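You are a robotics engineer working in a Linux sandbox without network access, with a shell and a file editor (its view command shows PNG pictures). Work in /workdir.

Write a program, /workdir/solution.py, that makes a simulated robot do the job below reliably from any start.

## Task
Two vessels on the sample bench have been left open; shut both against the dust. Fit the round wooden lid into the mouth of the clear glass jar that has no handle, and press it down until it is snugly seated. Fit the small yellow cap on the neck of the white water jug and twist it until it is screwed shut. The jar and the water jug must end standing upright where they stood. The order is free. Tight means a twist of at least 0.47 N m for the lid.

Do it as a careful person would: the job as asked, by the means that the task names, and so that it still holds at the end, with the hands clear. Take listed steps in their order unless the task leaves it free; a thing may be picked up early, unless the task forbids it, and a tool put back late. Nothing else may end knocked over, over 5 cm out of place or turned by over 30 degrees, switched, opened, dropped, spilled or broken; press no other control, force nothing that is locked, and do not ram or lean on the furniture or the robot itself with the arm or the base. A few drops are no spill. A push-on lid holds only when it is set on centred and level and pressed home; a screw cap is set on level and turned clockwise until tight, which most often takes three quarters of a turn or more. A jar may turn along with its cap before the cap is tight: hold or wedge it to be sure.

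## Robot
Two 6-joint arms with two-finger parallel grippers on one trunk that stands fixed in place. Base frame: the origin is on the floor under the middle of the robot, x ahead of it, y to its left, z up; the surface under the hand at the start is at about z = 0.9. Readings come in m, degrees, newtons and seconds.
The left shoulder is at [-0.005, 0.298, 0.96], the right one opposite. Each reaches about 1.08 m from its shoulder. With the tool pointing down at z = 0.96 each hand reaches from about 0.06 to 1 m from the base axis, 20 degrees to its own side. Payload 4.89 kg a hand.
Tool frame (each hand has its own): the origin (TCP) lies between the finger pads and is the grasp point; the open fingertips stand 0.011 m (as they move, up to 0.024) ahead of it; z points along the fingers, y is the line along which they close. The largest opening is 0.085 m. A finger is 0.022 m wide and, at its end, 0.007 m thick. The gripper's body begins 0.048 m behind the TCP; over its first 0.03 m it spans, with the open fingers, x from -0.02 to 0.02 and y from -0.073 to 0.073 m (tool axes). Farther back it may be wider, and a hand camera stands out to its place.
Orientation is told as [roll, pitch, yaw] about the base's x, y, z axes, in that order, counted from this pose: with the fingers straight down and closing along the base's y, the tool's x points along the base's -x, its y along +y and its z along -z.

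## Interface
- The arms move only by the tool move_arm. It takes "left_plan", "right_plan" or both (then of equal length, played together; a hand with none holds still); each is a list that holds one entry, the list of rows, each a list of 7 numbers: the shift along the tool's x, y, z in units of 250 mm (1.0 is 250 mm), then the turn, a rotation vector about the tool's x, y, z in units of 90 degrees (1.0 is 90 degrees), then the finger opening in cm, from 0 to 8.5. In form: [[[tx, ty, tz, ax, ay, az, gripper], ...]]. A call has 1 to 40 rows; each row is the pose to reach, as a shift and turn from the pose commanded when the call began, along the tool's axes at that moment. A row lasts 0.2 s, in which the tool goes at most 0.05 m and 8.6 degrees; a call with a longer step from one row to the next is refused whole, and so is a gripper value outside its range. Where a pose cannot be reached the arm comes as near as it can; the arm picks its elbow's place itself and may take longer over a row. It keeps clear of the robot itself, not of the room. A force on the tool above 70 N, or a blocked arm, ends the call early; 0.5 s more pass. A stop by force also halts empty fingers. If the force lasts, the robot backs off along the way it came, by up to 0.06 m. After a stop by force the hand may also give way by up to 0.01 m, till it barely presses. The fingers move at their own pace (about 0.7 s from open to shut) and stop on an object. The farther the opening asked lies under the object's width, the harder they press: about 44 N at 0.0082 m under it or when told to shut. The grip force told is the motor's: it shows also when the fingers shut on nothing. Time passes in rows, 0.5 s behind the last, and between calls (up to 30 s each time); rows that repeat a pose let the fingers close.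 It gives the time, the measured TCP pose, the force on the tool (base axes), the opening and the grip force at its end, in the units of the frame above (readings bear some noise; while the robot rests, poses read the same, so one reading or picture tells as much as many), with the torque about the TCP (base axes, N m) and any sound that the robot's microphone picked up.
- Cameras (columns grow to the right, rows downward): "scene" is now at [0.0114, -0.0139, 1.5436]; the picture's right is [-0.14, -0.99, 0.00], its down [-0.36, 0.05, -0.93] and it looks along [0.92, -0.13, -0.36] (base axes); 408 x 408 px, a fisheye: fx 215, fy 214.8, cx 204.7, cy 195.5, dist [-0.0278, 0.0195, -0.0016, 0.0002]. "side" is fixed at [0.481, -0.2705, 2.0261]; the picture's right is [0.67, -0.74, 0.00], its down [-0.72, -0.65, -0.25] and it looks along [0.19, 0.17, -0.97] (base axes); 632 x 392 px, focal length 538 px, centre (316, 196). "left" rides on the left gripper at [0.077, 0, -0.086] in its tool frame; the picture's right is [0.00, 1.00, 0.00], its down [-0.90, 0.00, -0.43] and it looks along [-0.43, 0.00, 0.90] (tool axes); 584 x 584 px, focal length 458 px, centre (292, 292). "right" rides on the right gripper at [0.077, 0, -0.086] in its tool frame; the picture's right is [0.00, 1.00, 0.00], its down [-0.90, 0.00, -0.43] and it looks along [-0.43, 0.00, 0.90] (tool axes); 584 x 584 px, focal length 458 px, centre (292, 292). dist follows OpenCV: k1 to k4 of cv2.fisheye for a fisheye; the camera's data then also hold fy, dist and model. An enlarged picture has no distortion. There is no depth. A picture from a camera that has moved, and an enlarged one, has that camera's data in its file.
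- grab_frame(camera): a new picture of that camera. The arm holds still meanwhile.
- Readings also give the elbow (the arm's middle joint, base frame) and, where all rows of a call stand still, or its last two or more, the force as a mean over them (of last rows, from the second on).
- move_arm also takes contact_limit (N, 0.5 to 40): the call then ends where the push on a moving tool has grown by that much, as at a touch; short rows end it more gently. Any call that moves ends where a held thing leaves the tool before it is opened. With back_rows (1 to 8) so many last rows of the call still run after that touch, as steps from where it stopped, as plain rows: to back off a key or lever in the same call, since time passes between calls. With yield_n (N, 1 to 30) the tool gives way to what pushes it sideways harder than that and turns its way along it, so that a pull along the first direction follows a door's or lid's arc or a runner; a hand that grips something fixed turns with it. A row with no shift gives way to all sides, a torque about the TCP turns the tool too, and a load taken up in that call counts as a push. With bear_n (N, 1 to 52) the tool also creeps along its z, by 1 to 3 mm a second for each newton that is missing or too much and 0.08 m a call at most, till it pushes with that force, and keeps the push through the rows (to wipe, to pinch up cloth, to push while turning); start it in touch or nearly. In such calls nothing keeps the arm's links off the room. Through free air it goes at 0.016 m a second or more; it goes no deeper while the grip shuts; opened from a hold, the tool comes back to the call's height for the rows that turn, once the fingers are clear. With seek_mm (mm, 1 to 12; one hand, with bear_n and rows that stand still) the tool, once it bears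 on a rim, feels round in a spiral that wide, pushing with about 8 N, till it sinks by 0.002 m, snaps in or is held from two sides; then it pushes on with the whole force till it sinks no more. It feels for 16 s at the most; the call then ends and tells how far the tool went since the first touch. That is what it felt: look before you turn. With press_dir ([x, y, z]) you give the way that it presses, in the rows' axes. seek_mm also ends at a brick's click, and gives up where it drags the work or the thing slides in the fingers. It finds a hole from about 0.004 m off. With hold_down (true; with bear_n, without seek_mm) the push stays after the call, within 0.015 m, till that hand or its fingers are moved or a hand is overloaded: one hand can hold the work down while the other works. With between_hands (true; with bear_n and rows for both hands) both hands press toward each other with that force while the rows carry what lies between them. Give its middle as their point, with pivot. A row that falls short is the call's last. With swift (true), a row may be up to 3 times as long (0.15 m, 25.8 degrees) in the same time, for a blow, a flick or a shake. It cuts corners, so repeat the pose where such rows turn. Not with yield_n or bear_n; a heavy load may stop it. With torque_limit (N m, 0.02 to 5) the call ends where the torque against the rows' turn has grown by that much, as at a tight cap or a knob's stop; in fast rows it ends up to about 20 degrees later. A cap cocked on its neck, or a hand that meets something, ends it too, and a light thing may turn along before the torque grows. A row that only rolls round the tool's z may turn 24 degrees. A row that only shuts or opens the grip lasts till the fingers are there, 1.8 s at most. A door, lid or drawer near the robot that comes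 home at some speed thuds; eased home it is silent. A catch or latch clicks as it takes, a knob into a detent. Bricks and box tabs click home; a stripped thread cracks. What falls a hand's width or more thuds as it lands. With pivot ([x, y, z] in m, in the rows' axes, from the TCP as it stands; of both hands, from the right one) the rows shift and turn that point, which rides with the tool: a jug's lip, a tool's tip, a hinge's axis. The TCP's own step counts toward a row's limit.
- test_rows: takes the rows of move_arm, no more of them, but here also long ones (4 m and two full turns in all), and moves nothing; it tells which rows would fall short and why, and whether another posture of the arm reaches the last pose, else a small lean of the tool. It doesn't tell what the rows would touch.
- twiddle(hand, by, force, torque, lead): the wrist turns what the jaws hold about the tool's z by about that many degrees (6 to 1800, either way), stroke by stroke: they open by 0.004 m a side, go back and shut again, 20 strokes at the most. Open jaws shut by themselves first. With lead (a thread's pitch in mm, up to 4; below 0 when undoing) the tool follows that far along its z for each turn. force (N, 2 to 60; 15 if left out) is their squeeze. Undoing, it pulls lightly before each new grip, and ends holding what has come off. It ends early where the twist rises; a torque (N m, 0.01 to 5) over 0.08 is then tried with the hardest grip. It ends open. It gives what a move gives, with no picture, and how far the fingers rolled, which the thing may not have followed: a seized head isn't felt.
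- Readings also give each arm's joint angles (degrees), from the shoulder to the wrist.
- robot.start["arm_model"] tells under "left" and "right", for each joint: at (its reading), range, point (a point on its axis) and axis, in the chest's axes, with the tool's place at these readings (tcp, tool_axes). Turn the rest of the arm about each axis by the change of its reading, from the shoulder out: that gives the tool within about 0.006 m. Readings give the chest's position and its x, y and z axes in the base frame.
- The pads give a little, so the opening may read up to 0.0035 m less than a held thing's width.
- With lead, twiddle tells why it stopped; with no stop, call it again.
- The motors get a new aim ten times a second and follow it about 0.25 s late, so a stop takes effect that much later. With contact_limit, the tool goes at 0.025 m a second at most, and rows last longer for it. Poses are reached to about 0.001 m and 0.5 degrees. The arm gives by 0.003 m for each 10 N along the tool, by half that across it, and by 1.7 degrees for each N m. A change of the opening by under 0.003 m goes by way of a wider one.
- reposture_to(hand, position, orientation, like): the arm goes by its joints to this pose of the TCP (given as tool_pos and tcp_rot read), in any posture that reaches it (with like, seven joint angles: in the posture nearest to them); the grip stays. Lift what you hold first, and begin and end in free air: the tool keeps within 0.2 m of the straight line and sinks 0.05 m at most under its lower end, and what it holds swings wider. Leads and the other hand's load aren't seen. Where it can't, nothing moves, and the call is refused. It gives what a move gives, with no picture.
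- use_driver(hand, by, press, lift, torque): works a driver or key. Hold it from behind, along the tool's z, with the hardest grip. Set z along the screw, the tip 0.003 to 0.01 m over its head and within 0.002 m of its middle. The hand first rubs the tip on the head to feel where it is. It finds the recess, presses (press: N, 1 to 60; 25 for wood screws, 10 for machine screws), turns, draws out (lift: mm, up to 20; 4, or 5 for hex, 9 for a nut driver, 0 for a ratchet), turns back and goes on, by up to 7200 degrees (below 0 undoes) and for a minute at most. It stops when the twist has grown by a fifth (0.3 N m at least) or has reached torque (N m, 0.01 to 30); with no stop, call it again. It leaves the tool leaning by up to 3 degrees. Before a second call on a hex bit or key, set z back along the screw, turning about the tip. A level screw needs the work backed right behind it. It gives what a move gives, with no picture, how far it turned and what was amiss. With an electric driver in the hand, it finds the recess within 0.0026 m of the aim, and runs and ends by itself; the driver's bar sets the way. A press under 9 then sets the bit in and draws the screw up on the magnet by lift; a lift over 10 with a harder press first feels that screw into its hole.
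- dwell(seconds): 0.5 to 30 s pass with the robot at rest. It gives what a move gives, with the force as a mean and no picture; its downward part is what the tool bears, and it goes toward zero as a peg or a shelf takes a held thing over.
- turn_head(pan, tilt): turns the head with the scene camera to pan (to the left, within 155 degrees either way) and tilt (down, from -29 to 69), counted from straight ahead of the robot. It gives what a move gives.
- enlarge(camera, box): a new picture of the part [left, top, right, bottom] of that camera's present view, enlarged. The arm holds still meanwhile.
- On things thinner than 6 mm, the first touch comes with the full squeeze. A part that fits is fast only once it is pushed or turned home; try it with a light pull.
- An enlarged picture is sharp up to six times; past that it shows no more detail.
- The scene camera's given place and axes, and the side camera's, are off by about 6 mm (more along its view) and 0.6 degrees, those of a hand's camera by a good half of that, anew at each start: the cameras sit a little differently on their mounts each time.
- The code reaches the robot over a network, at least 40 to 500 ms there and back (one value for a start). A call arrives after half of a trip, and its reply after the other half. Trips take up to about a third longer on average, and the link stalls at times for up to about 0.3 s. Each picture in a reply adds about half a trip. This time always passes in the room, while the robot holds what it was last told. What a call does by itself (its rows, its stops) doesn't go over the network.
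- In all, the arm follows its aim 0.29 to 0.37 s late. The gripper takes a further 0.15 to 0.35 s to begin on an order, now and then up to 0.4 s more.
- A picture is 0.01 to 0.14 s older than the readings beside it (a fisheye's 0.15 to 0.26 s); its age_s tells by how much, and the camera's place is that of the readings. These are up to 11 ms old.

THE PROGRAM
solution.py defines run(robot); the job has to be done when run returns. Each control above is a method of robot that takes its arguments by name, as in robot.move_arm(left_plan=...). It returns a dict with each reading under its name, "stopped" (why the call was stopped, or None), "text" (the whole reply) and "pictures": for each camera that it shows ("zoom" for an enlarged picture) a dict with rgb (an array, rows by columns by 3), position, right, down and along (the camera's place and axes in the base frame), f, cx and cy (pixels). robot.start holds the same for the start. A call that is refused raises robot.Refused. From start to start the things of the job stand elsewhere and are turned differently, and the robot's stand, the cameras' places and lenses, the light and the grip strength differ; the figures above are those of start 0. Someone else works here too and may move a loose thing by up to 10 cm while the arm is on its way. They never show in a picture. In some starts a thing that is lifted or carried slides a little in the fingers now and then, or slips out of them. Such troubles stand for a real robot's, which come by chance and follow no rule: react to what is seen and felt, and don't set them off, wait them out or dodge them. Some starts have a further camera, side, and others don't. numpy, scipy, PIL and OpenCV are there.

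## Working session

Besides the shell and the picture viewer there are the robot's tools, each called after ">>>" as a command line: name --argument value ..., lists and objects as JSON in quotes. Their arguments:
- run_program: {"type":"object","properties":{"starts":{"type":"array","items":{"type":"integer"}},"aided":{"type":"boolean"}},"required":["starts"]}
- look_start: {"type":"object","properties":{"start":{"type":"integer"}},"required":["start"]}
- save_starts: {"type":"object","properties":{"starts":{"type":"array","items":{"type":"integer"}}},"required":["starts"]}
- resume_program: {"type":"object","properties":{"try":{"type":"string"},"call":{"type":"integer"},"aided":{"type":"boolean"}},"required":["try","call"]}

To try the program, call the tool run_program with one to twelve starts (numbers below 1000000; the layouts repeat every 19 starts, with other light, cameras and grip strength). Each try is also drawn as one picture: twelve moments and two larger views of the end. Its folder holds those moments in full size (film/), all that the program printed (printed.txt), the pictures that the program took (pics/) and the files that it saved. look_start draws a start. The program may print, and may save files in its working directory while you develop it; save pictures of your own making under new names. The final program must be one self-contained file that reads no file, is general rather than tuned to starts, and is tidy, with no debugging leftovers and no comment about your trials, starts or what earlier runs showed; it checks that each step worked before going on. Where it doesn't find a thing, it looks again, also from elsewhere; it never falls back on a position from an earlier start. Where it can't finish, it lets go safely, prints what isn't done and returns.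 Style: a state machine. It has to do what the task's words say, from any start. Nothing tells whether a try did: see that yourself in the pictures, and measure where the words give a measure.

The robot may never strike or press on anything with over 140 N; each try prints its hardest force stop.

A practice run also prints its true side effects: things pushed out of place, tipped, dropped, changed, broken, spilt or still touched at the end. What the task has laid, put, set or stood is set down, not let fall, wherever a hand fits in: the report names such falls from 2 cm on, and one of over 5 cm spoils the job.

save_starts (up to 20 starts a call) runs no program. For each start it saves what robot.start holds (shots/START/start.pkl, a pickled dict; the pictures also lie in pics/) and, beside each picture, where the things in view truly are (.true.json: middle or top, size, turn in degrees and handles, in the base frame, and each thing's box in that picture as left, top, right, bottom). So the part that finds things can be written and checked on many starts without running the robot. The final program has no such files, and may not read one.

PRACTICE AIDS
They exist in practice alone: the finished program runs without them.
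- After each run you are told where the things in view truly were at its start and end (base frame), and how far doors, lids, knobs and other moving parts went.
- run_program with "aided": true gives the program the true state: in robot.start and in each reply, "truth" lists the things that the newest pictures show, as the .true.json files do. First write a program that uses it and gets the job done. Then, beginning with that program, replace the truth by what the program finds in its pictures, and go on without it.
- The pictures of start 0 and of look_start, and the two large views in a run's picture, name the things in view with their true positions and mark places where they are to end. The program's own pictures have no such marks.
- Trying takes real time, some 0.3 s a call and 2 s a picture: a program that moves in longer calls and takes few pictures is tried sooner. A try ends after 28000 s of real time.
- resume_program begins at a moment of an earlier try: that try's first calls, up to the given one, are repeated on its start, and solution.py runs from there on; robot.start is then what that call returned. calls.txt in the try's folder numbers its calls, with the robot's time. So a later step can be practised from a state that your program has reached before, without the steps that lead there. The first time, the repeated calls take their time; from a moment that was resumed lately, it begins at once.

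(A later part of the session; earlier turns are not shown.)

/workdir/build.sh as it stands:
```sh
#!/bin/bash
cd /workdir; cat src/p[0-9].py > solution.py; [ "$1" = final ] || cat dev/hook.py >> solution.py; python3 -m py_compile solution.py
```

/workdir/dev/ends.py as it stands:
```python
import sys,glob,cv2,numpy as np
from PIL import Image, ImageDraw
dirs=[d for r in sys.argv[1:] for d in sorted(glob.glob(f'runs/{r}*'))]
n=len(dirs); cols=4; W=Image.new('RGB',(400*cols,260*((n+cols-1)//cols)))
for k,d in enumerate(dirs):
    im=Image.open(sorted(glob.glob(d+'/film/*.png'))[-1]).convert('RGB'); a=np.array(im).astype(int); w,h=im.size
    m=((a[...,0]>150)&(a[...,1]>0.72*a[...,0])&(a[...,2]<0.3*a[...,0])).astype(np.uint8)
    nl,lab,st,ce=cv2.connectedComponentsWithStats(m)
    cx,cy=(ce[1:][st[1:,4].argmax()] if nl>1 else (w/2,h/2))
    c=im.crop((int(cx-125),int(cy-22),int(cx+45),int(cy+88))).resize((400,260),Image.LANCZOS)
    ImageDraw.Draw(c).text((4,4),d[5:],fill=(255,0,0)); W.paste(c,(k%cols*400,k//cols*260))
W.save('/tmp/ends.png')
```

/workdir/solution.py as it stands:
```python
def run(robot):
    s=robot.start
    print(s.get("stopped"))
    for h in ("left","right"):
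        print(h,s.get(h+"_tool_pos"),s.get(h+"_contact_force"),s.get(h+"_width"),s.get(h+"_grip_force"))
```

>>> resume_program --try "072_start4025" --call 27

```text
start 4025: the program ran to its end; ended at 78 s after 0 calls; force stops 0; side effects: jar/cap is still touched; picture: runs/077_start4025/film.png
truly, at the start (base frame, m): sample jar middle [0.548, 0.027, 0.982], turned -52.0 degrees; deionised water jug middle [0.828, -0.25, 0.999], turned -127.0 degrees; measuring jug middle [0.53, -0.418, 0.972], turned -70.0 degrees; lid middle [0.49, -0.15, 0.911], turned 90.0 degrees; lid middle [0.53, 0.21, 0.913], turned 90.0 degrees; sponge middle [0.49, 0.35, 0.916]
truly, at the end (base frame, m): sample jar middle [0.548, 0.027, 0.982], turned -52.0 degrees; deionised water jug middle [0.828, -0.25, 0.999], turned -127.0 degrees; lid middle [0.532, 0.21, 1.114], turned 98.0 degrees; sponge middle [0.49, 0.35, 0.916]; rubber stamp middle [0.73, 0.083, 0.939], turned -90.0 degrees; spray bottle trigger middle [0.93, 0.187, 1.125], turned to -0.0 degrees (shut 0.0, open 20.0); sample scale middle [0.81, 0.42, 1.11], turned -90.0 degrees; left sample bench drawer middle [0.578, 0.179, 0.778], slid to 0.0 (shut 0.0, open 0.415); ink pad middle [0.71, -0.057, 0.908], turned -90.0 degrees; spray bottle middle [0.93, 0.15, 1.035], turned -90.0 degrees; lid middle [0.49, -0.15, 0.911], turned 90.0 degrees
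truly, parts that move: left sample bench drawer slides from 0 (shut) to 415 (open) mm: 0 at the start, 0 to 0 on the way, 0 at the end; spray bottle trigger turns from 0 (shut) to 20 (open) degrees: -0 at the start, -0 to -0 on the way, -0 at the end
None
left [0.5864, 0.2198, 1.141] [16.5, 3.2, 0.3] 0.0525 10.7
right [0.476, 0.2001, 1.14] [-16.3, -2.0, -0.4] 0.0513 2.8
```

>>> resume_program --try "072_start4027" --call 28

```text
start 4027: the program ran to its end; ended at 78 s after 0 calls; force stops 0; side effects: jar/cap is still touched; picture: runs/078_start4027/film.png
truly, at the start (base frame, m): sample jar middle [0.425, 0.024, 0.982], turned -165.0 degrees; deionised water jug middle [0.77, -0.303, 0.999], turned -115.0 degrees; measuring jug middle [0.48, -0.326, 0.972], turned -70.0 degrees; lid middle [0.44, -0.15, 0.911], turned 90.0 degrees; lid middle [0.48, 0.21, 0.913], turned 90.0 degrees; sponge middle [0.44, 0.35, 0.916]; ink pad middle [0.66, 0.034, 0.908], turned -90.0 degrees
truly, at the end (base frame, m): sample jar middle [0.425, 0.024, 0.982], turned -165.0 degrees; deionised water jug middle [0.77, -0.303, 0.999], turned -115.0 degrees; lid middle [0.481, 0.211, 1.117], turned 91.0 degrees; sample scale tare button middle [0.616, 0.36, 0.964], slid to -0.0 (shut 0.0, open 0.002); rubber stamp middle [0.68, 0.174, 0.939], turned -90.0 degrees; sponge middle [0.44, 0.35, 0.916]; ink pad middle [0.66, 0.034, 0.908], turned -90.0 degrees; spray bottle trigger middle [0.88, 0.187, 1.125], turned to -0.0 degrees (shut 0.0, open 20.0); sample scale middle [0.76, 0.42, 1.11], turned -90.0 degrees; left sample bench drawer middle [0.528, 0.179, 0.778], slid to 0.0 (shut 0.0, open 0.415); spray bottle middle [0.88, 0.15, 1.035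], turned -90.0 degrees; lid middle [0.44, -0.15, 0.911], turned 90.0 degrees
truly, parts that move: sample scale tare button slides from 0 (shut) to 2 (open) mm: -0 at the start, -0 to -0 on the way, -0 at the end; spray bottle trigger turns from 0 (shut) to 20 (open) degrees: -0 at the start, -0 to -0 on the way, -0 at the end; bottom left reference sample cabinet drawer slides from 0 (shut) to 125 (open) mm: 0 at the start, 0 to 0 on the way, 0 at the end; left sample bench drawer slides from 0 (shut) to 415 (open) mm: 0 at the start, 0 to 0 on the way, 0 at the end
None
left [0.5361, 0.2239, 1.1411] [20.1, 5.4, 0.9] 0.0506 3.9
right [0.425, 0.1997, 1.1382] [-19.5, -5.6, -0.3] 0.0515 2.7
```

```bash
cd /workdir && ./build.sh final && md5sum solution.py bak/final_072.py
```

```text
ee24b0271d664929ad4ee72011b247ed  solution.py
ee24b0271d664929ad4ee72011b247ed  bak/final_072.py
```

>>> run_program --starts '[51230,62341,73452,84563,95674,106785,217896,328907,439018,540129,651240,762351]'

```text
start 51230: the program ran to its end; ended at 318 s after 131 calls; force stops 0; side effects: none; picture: runs/079_start51230/film.png
truly, at the start (base frame, m): sample jar middle [0.508, 0.065, 0.982], turned -54.0 degrees; deionised water jug middle [0.762, -0.231, 0.999], turned -95.0 degrees; lid middle [0.49, -0.15, 0.911], turned 90.0 degrees; measuring jug middle [0.53, -0.454, 0.972], turned -70.0 degrees; ink pad middle [0.71, -0.094, 0.908], turned -90.0 degrees; lid middle [0.53, 0.21, 0.913], turned 90.0 degrees
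truly, at the end (base frame, m): sample jar middle [0.508, 0.065, 0.982], turned -54.0 degrees; deionised water jug middle [0.762, -0.231, 0.999], turned -99.0 degrees; measuring jug middle [0.53, -0.454, 0.972], turned -70.0 degrees; sponge middle [0.49, 0.35, 0.916]; lid middle [0.508, 0.065, 1.068], turned 90.0 degrees; lid middle [0.762, -0.231, 1.091], turned -174.0 degrees
truly, parts that move: sample scale tare button slides from 0 (shut) to 2 (open) mm: -0 at the start, -0 to -0 on the way, -0 at the end; left sample bench drawer slides from 0 (shut) to 415 (open) mm: 0 at the start, 0 to 0 on the way, 0 at the end; right sample bench drawer slides from 0 (shut) to 415 (open) mm: 0 at the start, 0 to 0 on the way, 0 at the end
The jar is shut: its lid is pressed home.
The jug is shut: its cap is twisted to 0.58 N m.

start 62341: the program ran to its end; ended at 312 s after 132 calls; force stops 0; side effects: none; picture: runs/079_start62341/film.png
truly, at the start (base frame, m): sample jar middle [0.533, 0.007, 0.982], turned 80.0 degrees; deionised water jug middle [0.821, -0.095, 0.999], turned -164.0 degrees; measuring jug middle [0.58, -0.308, 0.972], turned -70.0 degrees; lid middle [0.58, 0.21, 0.913], turned 90.0 degrees; lid middle [0.54, -0.15, 0.911], turned 90.0 degrees; sponge middle [0.54, 0.35, 0.916]
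truly, at the end (base frame, m): sample jar middle [0.533, 0.007, 0.982], turned 80.0 degrees; deionised water jug middle [0.822, -0.093, 0.999], turned -170.0 degrees; measuring jug middle [0.58, -0.308, 0.972], turned -70.0 degrees; sponge middle [0.54, 0.35, 0.916]; lid middle [0.533, 0.007, 1.068], turned 89.0 degrees; sample scale tare button middle [0.716, 0.36, 0.964], slid to -0.0 (shut 0.0, open 0.002)
truly, parts that move: sample scale tare button slides from 0 (shut) to 2 (open) mm: -0 at the start, -0 to -0 on the way, -0 at the end; spray bottle trigger turns from 0 (shut) to 20 (open) degrees: -0 at the start, -0 to -0 on the way, -0 at the end; left sample bench drawer slides from 0 (shut) to 415 (open) mm: 0 at the start, 0 to 0 on the way, 0 at the end; right sample bench drawer slides from 0 (shut) to 415 (open) mm: 0 at the start, 0 to 0 on the way, 0 at the end
The jar is shut: its lid is pressed home.
The jug is shut: its cap is twisted to 0.67 N m.

start 73452: the program ran to its end; ended at 269 s after 134 calls; force stops 0; side effects: none; picture: runs/079_start73452/film.png
truly, at the start (base frame, m): sample jar middle [0.494, 0.049, 0.982], turned -61.0 degrees; deionised water jug middle [0.778, -0.177, 0.999], turned -100.0 degrees; measuring jug middle [0.48, -0.336, 0.972], turned -70.0 degrees; lid middle [0.48, 0.21, 0.913], turned 90.0 degrees; sample scale tare button middle [0.616, 0.36, 0.964], slid to -0.0 (shut 0.0, open 0.002); lid middle [0.44, -0.15, 0.911], turned 90.0 degrees; sponge middle [0.44, 0.35, 0.916]; rubber stamp middle [0.68, 0.165, 0.939], turned -90.0 degrees; spray bottle trigger middle [0.88, 0.187, 1.125], turned to -0.0 degrees (shut 0.0, open 20.0); ink pad middle [0.66, 0.025, 0.908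], turned -90.0 degrees; sample scale middle [0.76, 0.42, 1.11], turned -90.0 degrees; spray bottle middle [0.88, 0.15, 1.035], turned -90.0 degrees; left sample bench drawer middle [0.528, 0.179, 0.778], slid to 0.0 (shut 0.0, open 0.415)
truly, at the end (base frame, m): sample jar middle [0.494, 0.049, 0.982], turned -61.0 degrees; deionised water jug middle [0.777, -0.177, 0.999], turned -105.0 degrees; measuring jug middle [0.48, -0.336, 0.972], turned -70.0 degrees; sponge middle [0.44, 0.35, 0.916]; lid middle [0.494, 0.049, 1.067], turned 92.0 degrees
truly, parts that move: sample scale tare button slides from 0 (shut) to 2 (open) mm: -0 at the start, -0 to -0 on the way, -0 at the end; spray bottle trigger turns from 0 (shut) to 20 (open) degrees: -0 at the start, -0 to -0 on the way, -0 at the end; left sample bench drawer slides from 0 (shut) to 415 (open) mm: 0 at the start, 0 to 0 on the way, 0 at the end; right sample bench drawer slides from 0 (shut) to 415 (open) mm: 0 at the start, 0 to 0 on the way, 0 at the end
The jar is shut: its lid is pressed home.
The jug is shut: its cap is twisted to 0.62 N m.

start 84563: the program ran to its end; ended at 302 s after 145 calls; force stops 0; side effects: none; picture: runs/079_start84563/film.png
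truly, at the start (base frame, m): sample jar middle [0.543, 0.073, 0.982], turned 147.0 degrees; deionised water jug middle [0.47, -0.256, 0.999], turned 149.0 degrees; lid middle [0.49, -0.15, 0.911], turned 90.0 degrees; lid middle [0.53, 0.21, 0.913], turned 90.0 degrees; measuring jug middle [0.53, -0.452, 0.972], turned -70.0 degrees; sponge middle [0.49, 0.35, 0.916]
truly, at the end (base frame, m): sample jar middle [0.543, 0.073, 0.982], turned 147.0 degrees; deionised water jug middle [0.469, -0.257, 0.999], turned 144.0 degrees; lid middle [0.469, -0.257, 1.091], turned -66.0 degrees; measuring jug middle [0.53, -0.452, 0.972], turned -70.0 degrees; sponge middle [0.49, 0.35, 0.916]; lid middle [0.544, 0.073, 1.068], turned 90.0 degrees
truly, parts that move: sample scale tare button slides from 0 (shut) to 2 (open) mm: -0 at the start, -0 to -0 on the way, -0 at the end; left sample bench drawer slides from 0 (shut) to 415 (open) mm: 0 at the start, 0 to 0 on the way, 0 at the end; right sample bench drawer slides from 0 (shut) to 415 (open) mm: 0 at the start, 0 to 0 on the way, 0 at the end
The jar is shut: its lid is pressed home.
The jug is shut: its cap is twisted to 0.60 N m.

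start 95674: the program ran to its end; ended at 314 s after 155 calls; force stops 0; side effects: none; picture: runs/079_start95674/film.png
truly, at the start (base frame, m): sample jar middle [0.426, 0.002, 0.982], turned -163.0 degrees; deionised water jug middle [0.655, -0.2, 0.999], turned 67.0 degrees; lid middle [0.53, 0.21, 0.913], turned 90.0 degrees; sponge middle [0.49, 0.35, 0.916]; measuring jug middle [0.53, -0.416, 0.972], turned -70.0 degrees; lid middle [0.49, -0.15, 0.911], turned 90.0 degrees; sample scale tare button middle [0.666, 0.36, 0.964], slid to -0.0 (shut 0.0, open 0.002); rubber stamp middle [0.73, 0.085, 0.939], turned -90.0 degrees
truly, at the end (base frame, m): sample jar middle [0.426, 0.002, 0.982], turned -163.0 degrees; deionised water jug middle [0.655, -0.2, 0.999], turned 65.0 degrees; measuring jug middle [0.53, -0.416, 0.972], turned -70.0 degrees; sponge middle [0.49, 0.35, 0.916]; lid middle [0.655, -0.2, 1.091], turned -169.0 degrees; lid middle [0.426, 0.002, 1.068], turned 91.0 degrees; sample scale tare button middle [0.666, 0.36, 0.964], slid to -0.0 (shut 0.0, open 0.002)
truly, parts that move: sample scale tare button slides from 0 (shut) to 2 (open) mm: -0 at the start, -0 to -0 on the way, -0 at the end; spray bottle trigger turns from 0 (shut) to 20 (open) degrees: -0 at the start, -0 to -0 on the way, -0 at the end; left sample bench drawer slides from 0 (shut) to 415 (open) mm: 0 at the start, 0 to 0 on the way, 0 at the end; right sample bench drawer slides from 0 (shut) to 415 (open) mm: 0 at the start, 0 to 0 on the way, 0 at the end
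The jar is shut: its lid is pressed home.
The jug is shut: its cap is twisted to 0.67 N m.

start 106785: the program ran to its end; ended at 302 s after 133 calls; force stops 0; side effects: none; picture: runs/079_start106785/film.png
truly, at the start (base frame, m): sample jar middle [0.519, 0.08, 0.982], turned 161.0 degrees; deionised water jug middle [0.786, -0.257, 0.999], turned -44.0 degrees; measuring jug middle [0.58, -0.335, 0.972], turned -70.0 degrees; lid middle [0.54, -0.15, 0.911], turned 90.0 degrees
truly, at the end (base frame, m): sample jar middle [0.519, 0.08, 0.982], turned 161.0 degrees; deionised water jug middle [0.786, -0.256, 0.999], turned -49.0 degrees; measuring jug middle [0.58, -0.335, 0.972], turned -70.0 degrees; lid middle [0.519, 0.08, 1.068], turned 91.0 degrees; sponge middle [0.54, 0.35, 0.916]
truly, parts that move: sample scale tare button slides from 0 (shut) to 2 (open) mm: -0 at the start, -0 to -0 on the way, -0 at the end; left sample bench drawer slides from 0 (shut) to 415 (open) mm: 0 at the start, 0 to 0 on the way, 0 at the end; right sample bench drawer slides from 0 (shut) to 415 (open) mm: 0 at the start, 0 to 0 on the way, 0 at the end; analyser hood turns from 0 (shut) to 95 (open) degrees: -0 at the start, -0 to -0 on the way, -0 at the end
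The jar is shut: its lid is pressed home.
The jug is shut: its cap is twisted to 0.59 N m.

start 217896: the program ran to its end; ended at 325 s after 156 calls; force stops 0; side effects: none; picture: runs/079_start217896/film.png
truly, at the start (base frame, m): sample jar middle [0.634, 0.173, 0.982], turned 170.0 degrees; deionised water jug middle [0.704, -0.102, 0.999], turned 76.0 degrees; lid middle [0.44, -0.1, 0.911], turned 90.0 degrees; lid middle [0.48, 0.26, 0.913], turned 90.0 degrees
truly, at the end (base frame, m): sample jar middle [0.635, 0.172, 0.982], turned 169.0 degrees; deionised water jug middle [0.704, -0.102, 0.999], turned 72.0 degrees; sponge middle [0.44, 0.4, 0.916]; measuring jug middle [0.615, -0.32, 0.972], turned -70.0 degrees; lid middle [0.636, 0.172, 1.068], turned 87.0 degrees
truly, parts that move: spray bottle trigger turns from 0 (shut) to 20 (open) degrees: -0 at the start, -0 to -0 on the way, -0 at the end; sample scale tare button slides from 0 (shut) to 2 (open) mm: -0 at the start, -0 to -0 on the way, -0 at the end; analyser hood turns from 0 (shut) to 95 (open) degrees: -0 at the start, -0 to -0 on the way, -0 at the end; left sample bench drawer slides from 0 (shut) to 415 (open) mm: 0 at the start, 0 to 0 on the way, 0 at the end; right sample bench drawer slides from 0 (shut) to 415 (open) mm: 0 at the start, 0 to 0 on the way, 0 at the end
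The jar is shut: its lid is pressed home.
The jug is shut: its cap is twisted to 0.60 N m.

start 328907: the program ran to its end; ended at 286 s after 131 calls; force stops 0; side effects: none; picture: runs/079_start328907/film.png
truly, at the start (base frame, m): sample jar middle [0.494, 0.049, 0.982], turned -61.0 degrees; deionised water jug middle [0.778, -0.177, 0.999], turned -100.0 degrees; measuring jug middle [0.48, -0.336, 0.972], turned -70.0 degrees; lid middle [0.44, -0.15, 0.911], turned 90.0 degrees; lid middle [0.48, 0.21, 0.913], turned 90.0 degrees; sponge middle [0.44, 0.35, 0.916]
truly, at the end (base frame, m): sample jar middle [0.495, 0.049, 0.982], turned -62.0 degrees; deionised water jug middle [0.778, -0.176, 0.999], turned -103.0 degrees; measuring jug middle [0.48, -0.336, 0.972], turned -70.0 degrees; sponge middle [0.44, 0.35, 0.916]; lid middle [0.495, 0.049, 1.067], turned 90.0 degrees
truly, parts that move: sample scale tare button slides from 0 (shut) to 2 (open) mm: -0 at the start, -0 to -0 on the way, -0 at the end; left sample bench drawer slides from 0 (shut) to 415 (open) mm: 0 at the start, 0 to 0 on the way, 0 at the end; right sample bench drawer slides from 0 (shut) to 415 (open) mm: 0 at the start, 0 to 0 on the way, 0 at the end
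The jar is shut: its lid is pressed home.
The jug is shut: its cap is twisted to 0.74 N m.

start 439018: the program ran to its end; ended at 319 s after 149 calls; force stops 0; side effects: none; picture: runs/079_start439018/film.png
truly, at the start (base frame, m): sample jar middle [0.634, 0.173, 0.982], turned 170.0 degrees; deionised water jug middle [0.704, -0.102, 0.999], turned 76.0 degrees; lid middle [0.44, -0.1, 0.911], turned 90.0 degrees; lid middle [0.48, 0.26, 0.913], turned 90.0 degrees; sponge middle [0.44, 0.4, 0.916]; sample scale tare button middle [0.616, 0.41, 0.964], slid to -0.0 (shut 0.0, open 0.002); measuring jug middle [0.615, -0.32, 0.972], turned -70.0 degrees
truly, at the end (base frame, m): sample jar middle [0.634, 0.173, 0.982], turned 170.0 degrees; deionised water jug middle [0.705, -0.102, 0.999], turned 75.0 degrees; sponge middle [0.44, 0.4, 0.916]; measuring jug middle [0.615, -0.32, 0.972], turned -70.0 degrees; lid middle [0.634, 0.173, 1.068], turned 90.0 degrees; sample scale tare button middle [0.616, 0.41, 0.964], slid to -0.0 (shut 0.0, open 0.002)
truly, parts that move: sample scale tare button slides from 0 (shut) to 2 (open) mm: -0 at the start, -0 to -0 on the way, -0 at the end; analyser hood turns from 0 (shut) to 95 (open) degrees: -0 at the start, -0 to -0 on the way, -0 at the end; left sample bench drawer slides from 0 (shut) to 415 (open) mm: 0 at the start, 0 to 0 on the way, 0 at the end; right sample bench drawer slides from 0 (shut) to 415 (open) mm: 0 at the start, 0 to 0 on the way, 0 at the end; spray bottle trigger turns from 0 (shut) to 20 (open) degrees: -0 at the start, -0 to -0 on the way, -0 at the end
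The jar is shut: its lid is pressed home.
The jug is shut: its cap is twisted to 0.71 N m.

start 540129: the program ran to its end; ended at 287 s after 136 calls; force stops 0; side effects: none; picture: runs/079_start540129/film.png
truly, at the start (base frame, m): sample jar middle [0.548, 0.027, 0.982], turned -52.0 degrees; deionised water jug middle [0.828, -0.25, 0.999], turned -127.0 degrees; lid middle [0.49, -0.15, 0.911], turned 90.0 degrees; measuring jug middle [0.53, -0.418, 0.972], turned -70.0 degrees; ink pad middle [0.71, -0.057, 0.908], turned -90.0 degrees; lid middle [0.53, 0.21, 0.913], turned 90.0 degrees; sponge middle [0.49, 0.35, 0.916]
truly, at the end (base frame, m): sample jar middle [0.482, -0.01, 0.982], turned -54.0 degrees; deionised water jug middle [0.828, -0.249, 0.999], turned -132.0 degrees; measuring jug middle [0.53, -0.418, 0.972], turned -70.0 degrees; sponge middle [0.49, 0.35, 0.916]; lid middle [0.482, -0.01, 1.068], turned 89.0 degrees
truly, parts that move: sample scale tare button slides from 0 (shut) to 2 (open) mm: -0 at the start, -0 to -0 on the way, -0 at the end; spray bottle trigger turns from 0 (shut) to 20 (open) degrees: -0 at the start, -0 to -0 on the way, -0 at the end; left sample bench drawer slides from 0 (shut) to 415 (open) mm: 0 at the start, 0 to 0 on the way, 0 at the end; right sample bench drawer slides from 0 (shut) to 415 (open) mm: 0 at the start, 0 to 0 on the way, 0 at the end
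The jar is shut: its lid is pressed home.
The jug is shut: its cap is twisted to 0.65 N m.

start 651240: the program ran to its end; ended at 341 s after 159 calls; force stops 0; side effects: none; picture: runs/079_start651240/film.png
truly, at the start (base frame, m): sample jar middle [0.479, -0.012, 0.982], turned -13.0 degrees; deionised water jug middle [0.82, -0.3, 0.999], turned -91.0 degrees; lid middle [0.53, 0.16, 0.913], turned 90.0 degrees; measuring jug middle [0.53, -0.451, 0.972], turned -70.0 degrees; lid middle [0.49, -0.2, 0.911], turned 90.0 degrees; sponge middle [0.49, 0.3, 0.916]
truly, at the end (base frame, m): sample jar middle [0.479, -0.012, 0.982], turned -13.0 degrees; deionised water jug middle [0.82, -0.299, 0.999], turned -92.0 degrees; measuring jug middle [0.53, -0.451, 0.972], turned -70.0 degrees; sponge middle [0.49, 0.3, 0.916]; lid middle [0.479, -0.012, 1.068], turned 90.0 degrees
truly, parts that move: sample scale tare button slides from 0 (shut) to 2 (open) mm: -0 at the start, -0 to -0 on the way, -0 at the end; left sample bench drawer slides from 0 (shut) to 415 (open) mm: 0 at the start, 0 to 0 on the way, 0 at the end; right sample bench drawer slides from 0 (shut) to 415 (open) mm: 0 at the start, 0 to 0 on the way, 0 at the end
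The jar is shut: its lid is pressed home.
The jug is shut: its cap is twisted to 0.58 N m.

start 762351: the program ran to its end; ended at 319 s after 132 calls; force stops 0; side effects: none; picture: runs/079_start762351/film.png
truly, at the start (base frame, m): sample jar middle [0.438, -0.007, 0.982], turned 67.0 degrees; deionised water jug middle [0.898, -0.27, 0.999], turned 42.0 degrees; lid middle [0.53, 0.16, 0.913], turned 90.0 degrees; sponge middle [0.49, 0.3, 0.916]; lid middle [0.49, -0.2, 0.911], turned 90.0 degrees
truly, at the end (base frame, m): sample jar middle [0.438, -0.007, 0.982], turned 67.0 degrees; deionised water jug middle [0.898, -0.268, 0.999], turned 35.0 degrees; measuring jug middle [0.53, -0.491, 0.972], turned -70.0 degrees; sponge middle [0.49, 0.3, 0.916]; lid middle [0.438, -0.007, 1.068], turned 90.0 degrees; sample scale tare button middle [0.666, 0.31, 0.964], slid to -0.0 (shut 0.0, open 0.002)
truly, parts that move: sample scale tare button slides from 0 (shut) to 2 (open) mm: -0 at the start, -0 to -0 on the way, -0 at the end; spray bottle trigger turns from 0 (shut) to 20 (open) degrees: -0 at the start, -0 to -0 on the way, -0 at the end; left sample bench drawer slides from 0 (shut) to 415 (open) mm: 0 at the start, 0 to 0 on the way, 0 at the end; right sample bench drawer slides from 0 (shut) to 415 (open) mm: 0 at the start, 0 to 0 on the way, 0 at the end
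The jar is shut: its lid is pressed home.
The jug is shut: its cap is twisted to 0.69 N m.
```

```bash
cd /workdir && python3 dev/ends.py 079; echo -n "540129: "; awk '{printf "%s", ($4=="grab_frame")?"g":"m"}' runs/079_start540129/calls.txt; echo; cat runs/07[129]_*/printed.txt | grep -o "twisted to [0-9.]*" | sort | sed -n '1p;$p'; grep -c . /dev/null; grep -l Setback runs/07[129]_*/printed.txt; md5sum solution.py; grep -nE "#" solution.py | grep -v -- "------"
```

```text
540129: mggmggmggmmgmgmmggmggmmmmmmmmggmggmmggmggmmmmmmmmmmmmmmgmmmmmmmmmmgmmgmmmgmgmgmmmmmgmmmmmmmmmmmmmmmmmmmmmmmmmmmmmmmmmmmmmgmmmmmmmmmmmmmm
twisted to 0.56
twisted to 0.74
0
runs/071_start4016/printed.txt
runs/072_start4022/printed.txt
runs/072_start4025/printed.txt
runs/072_start4027/printed.txt
ee24b0271d664929ad4ee72011b247ed  solution.py
```

View /tmp/ends.png

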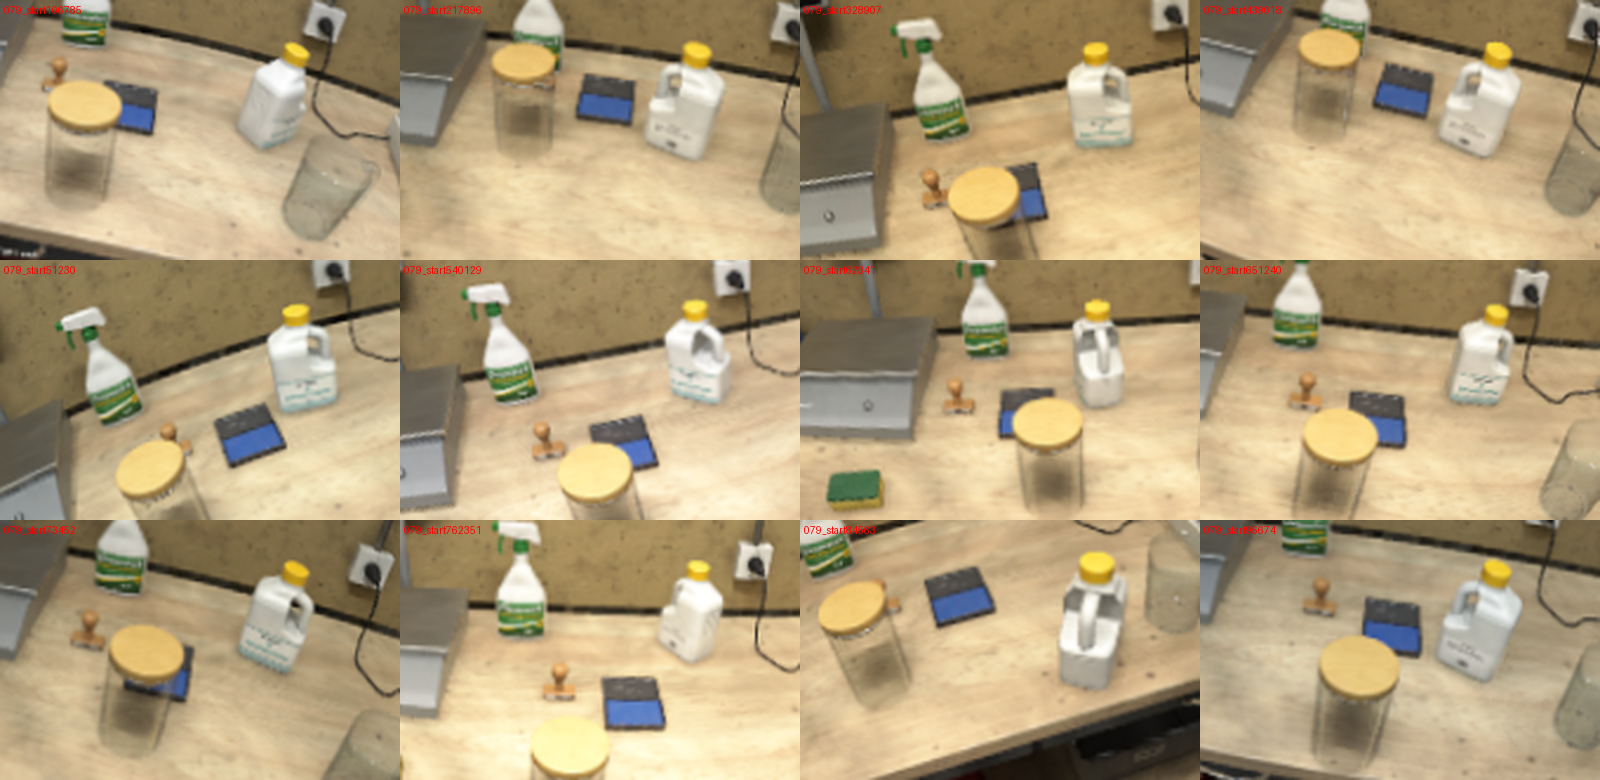

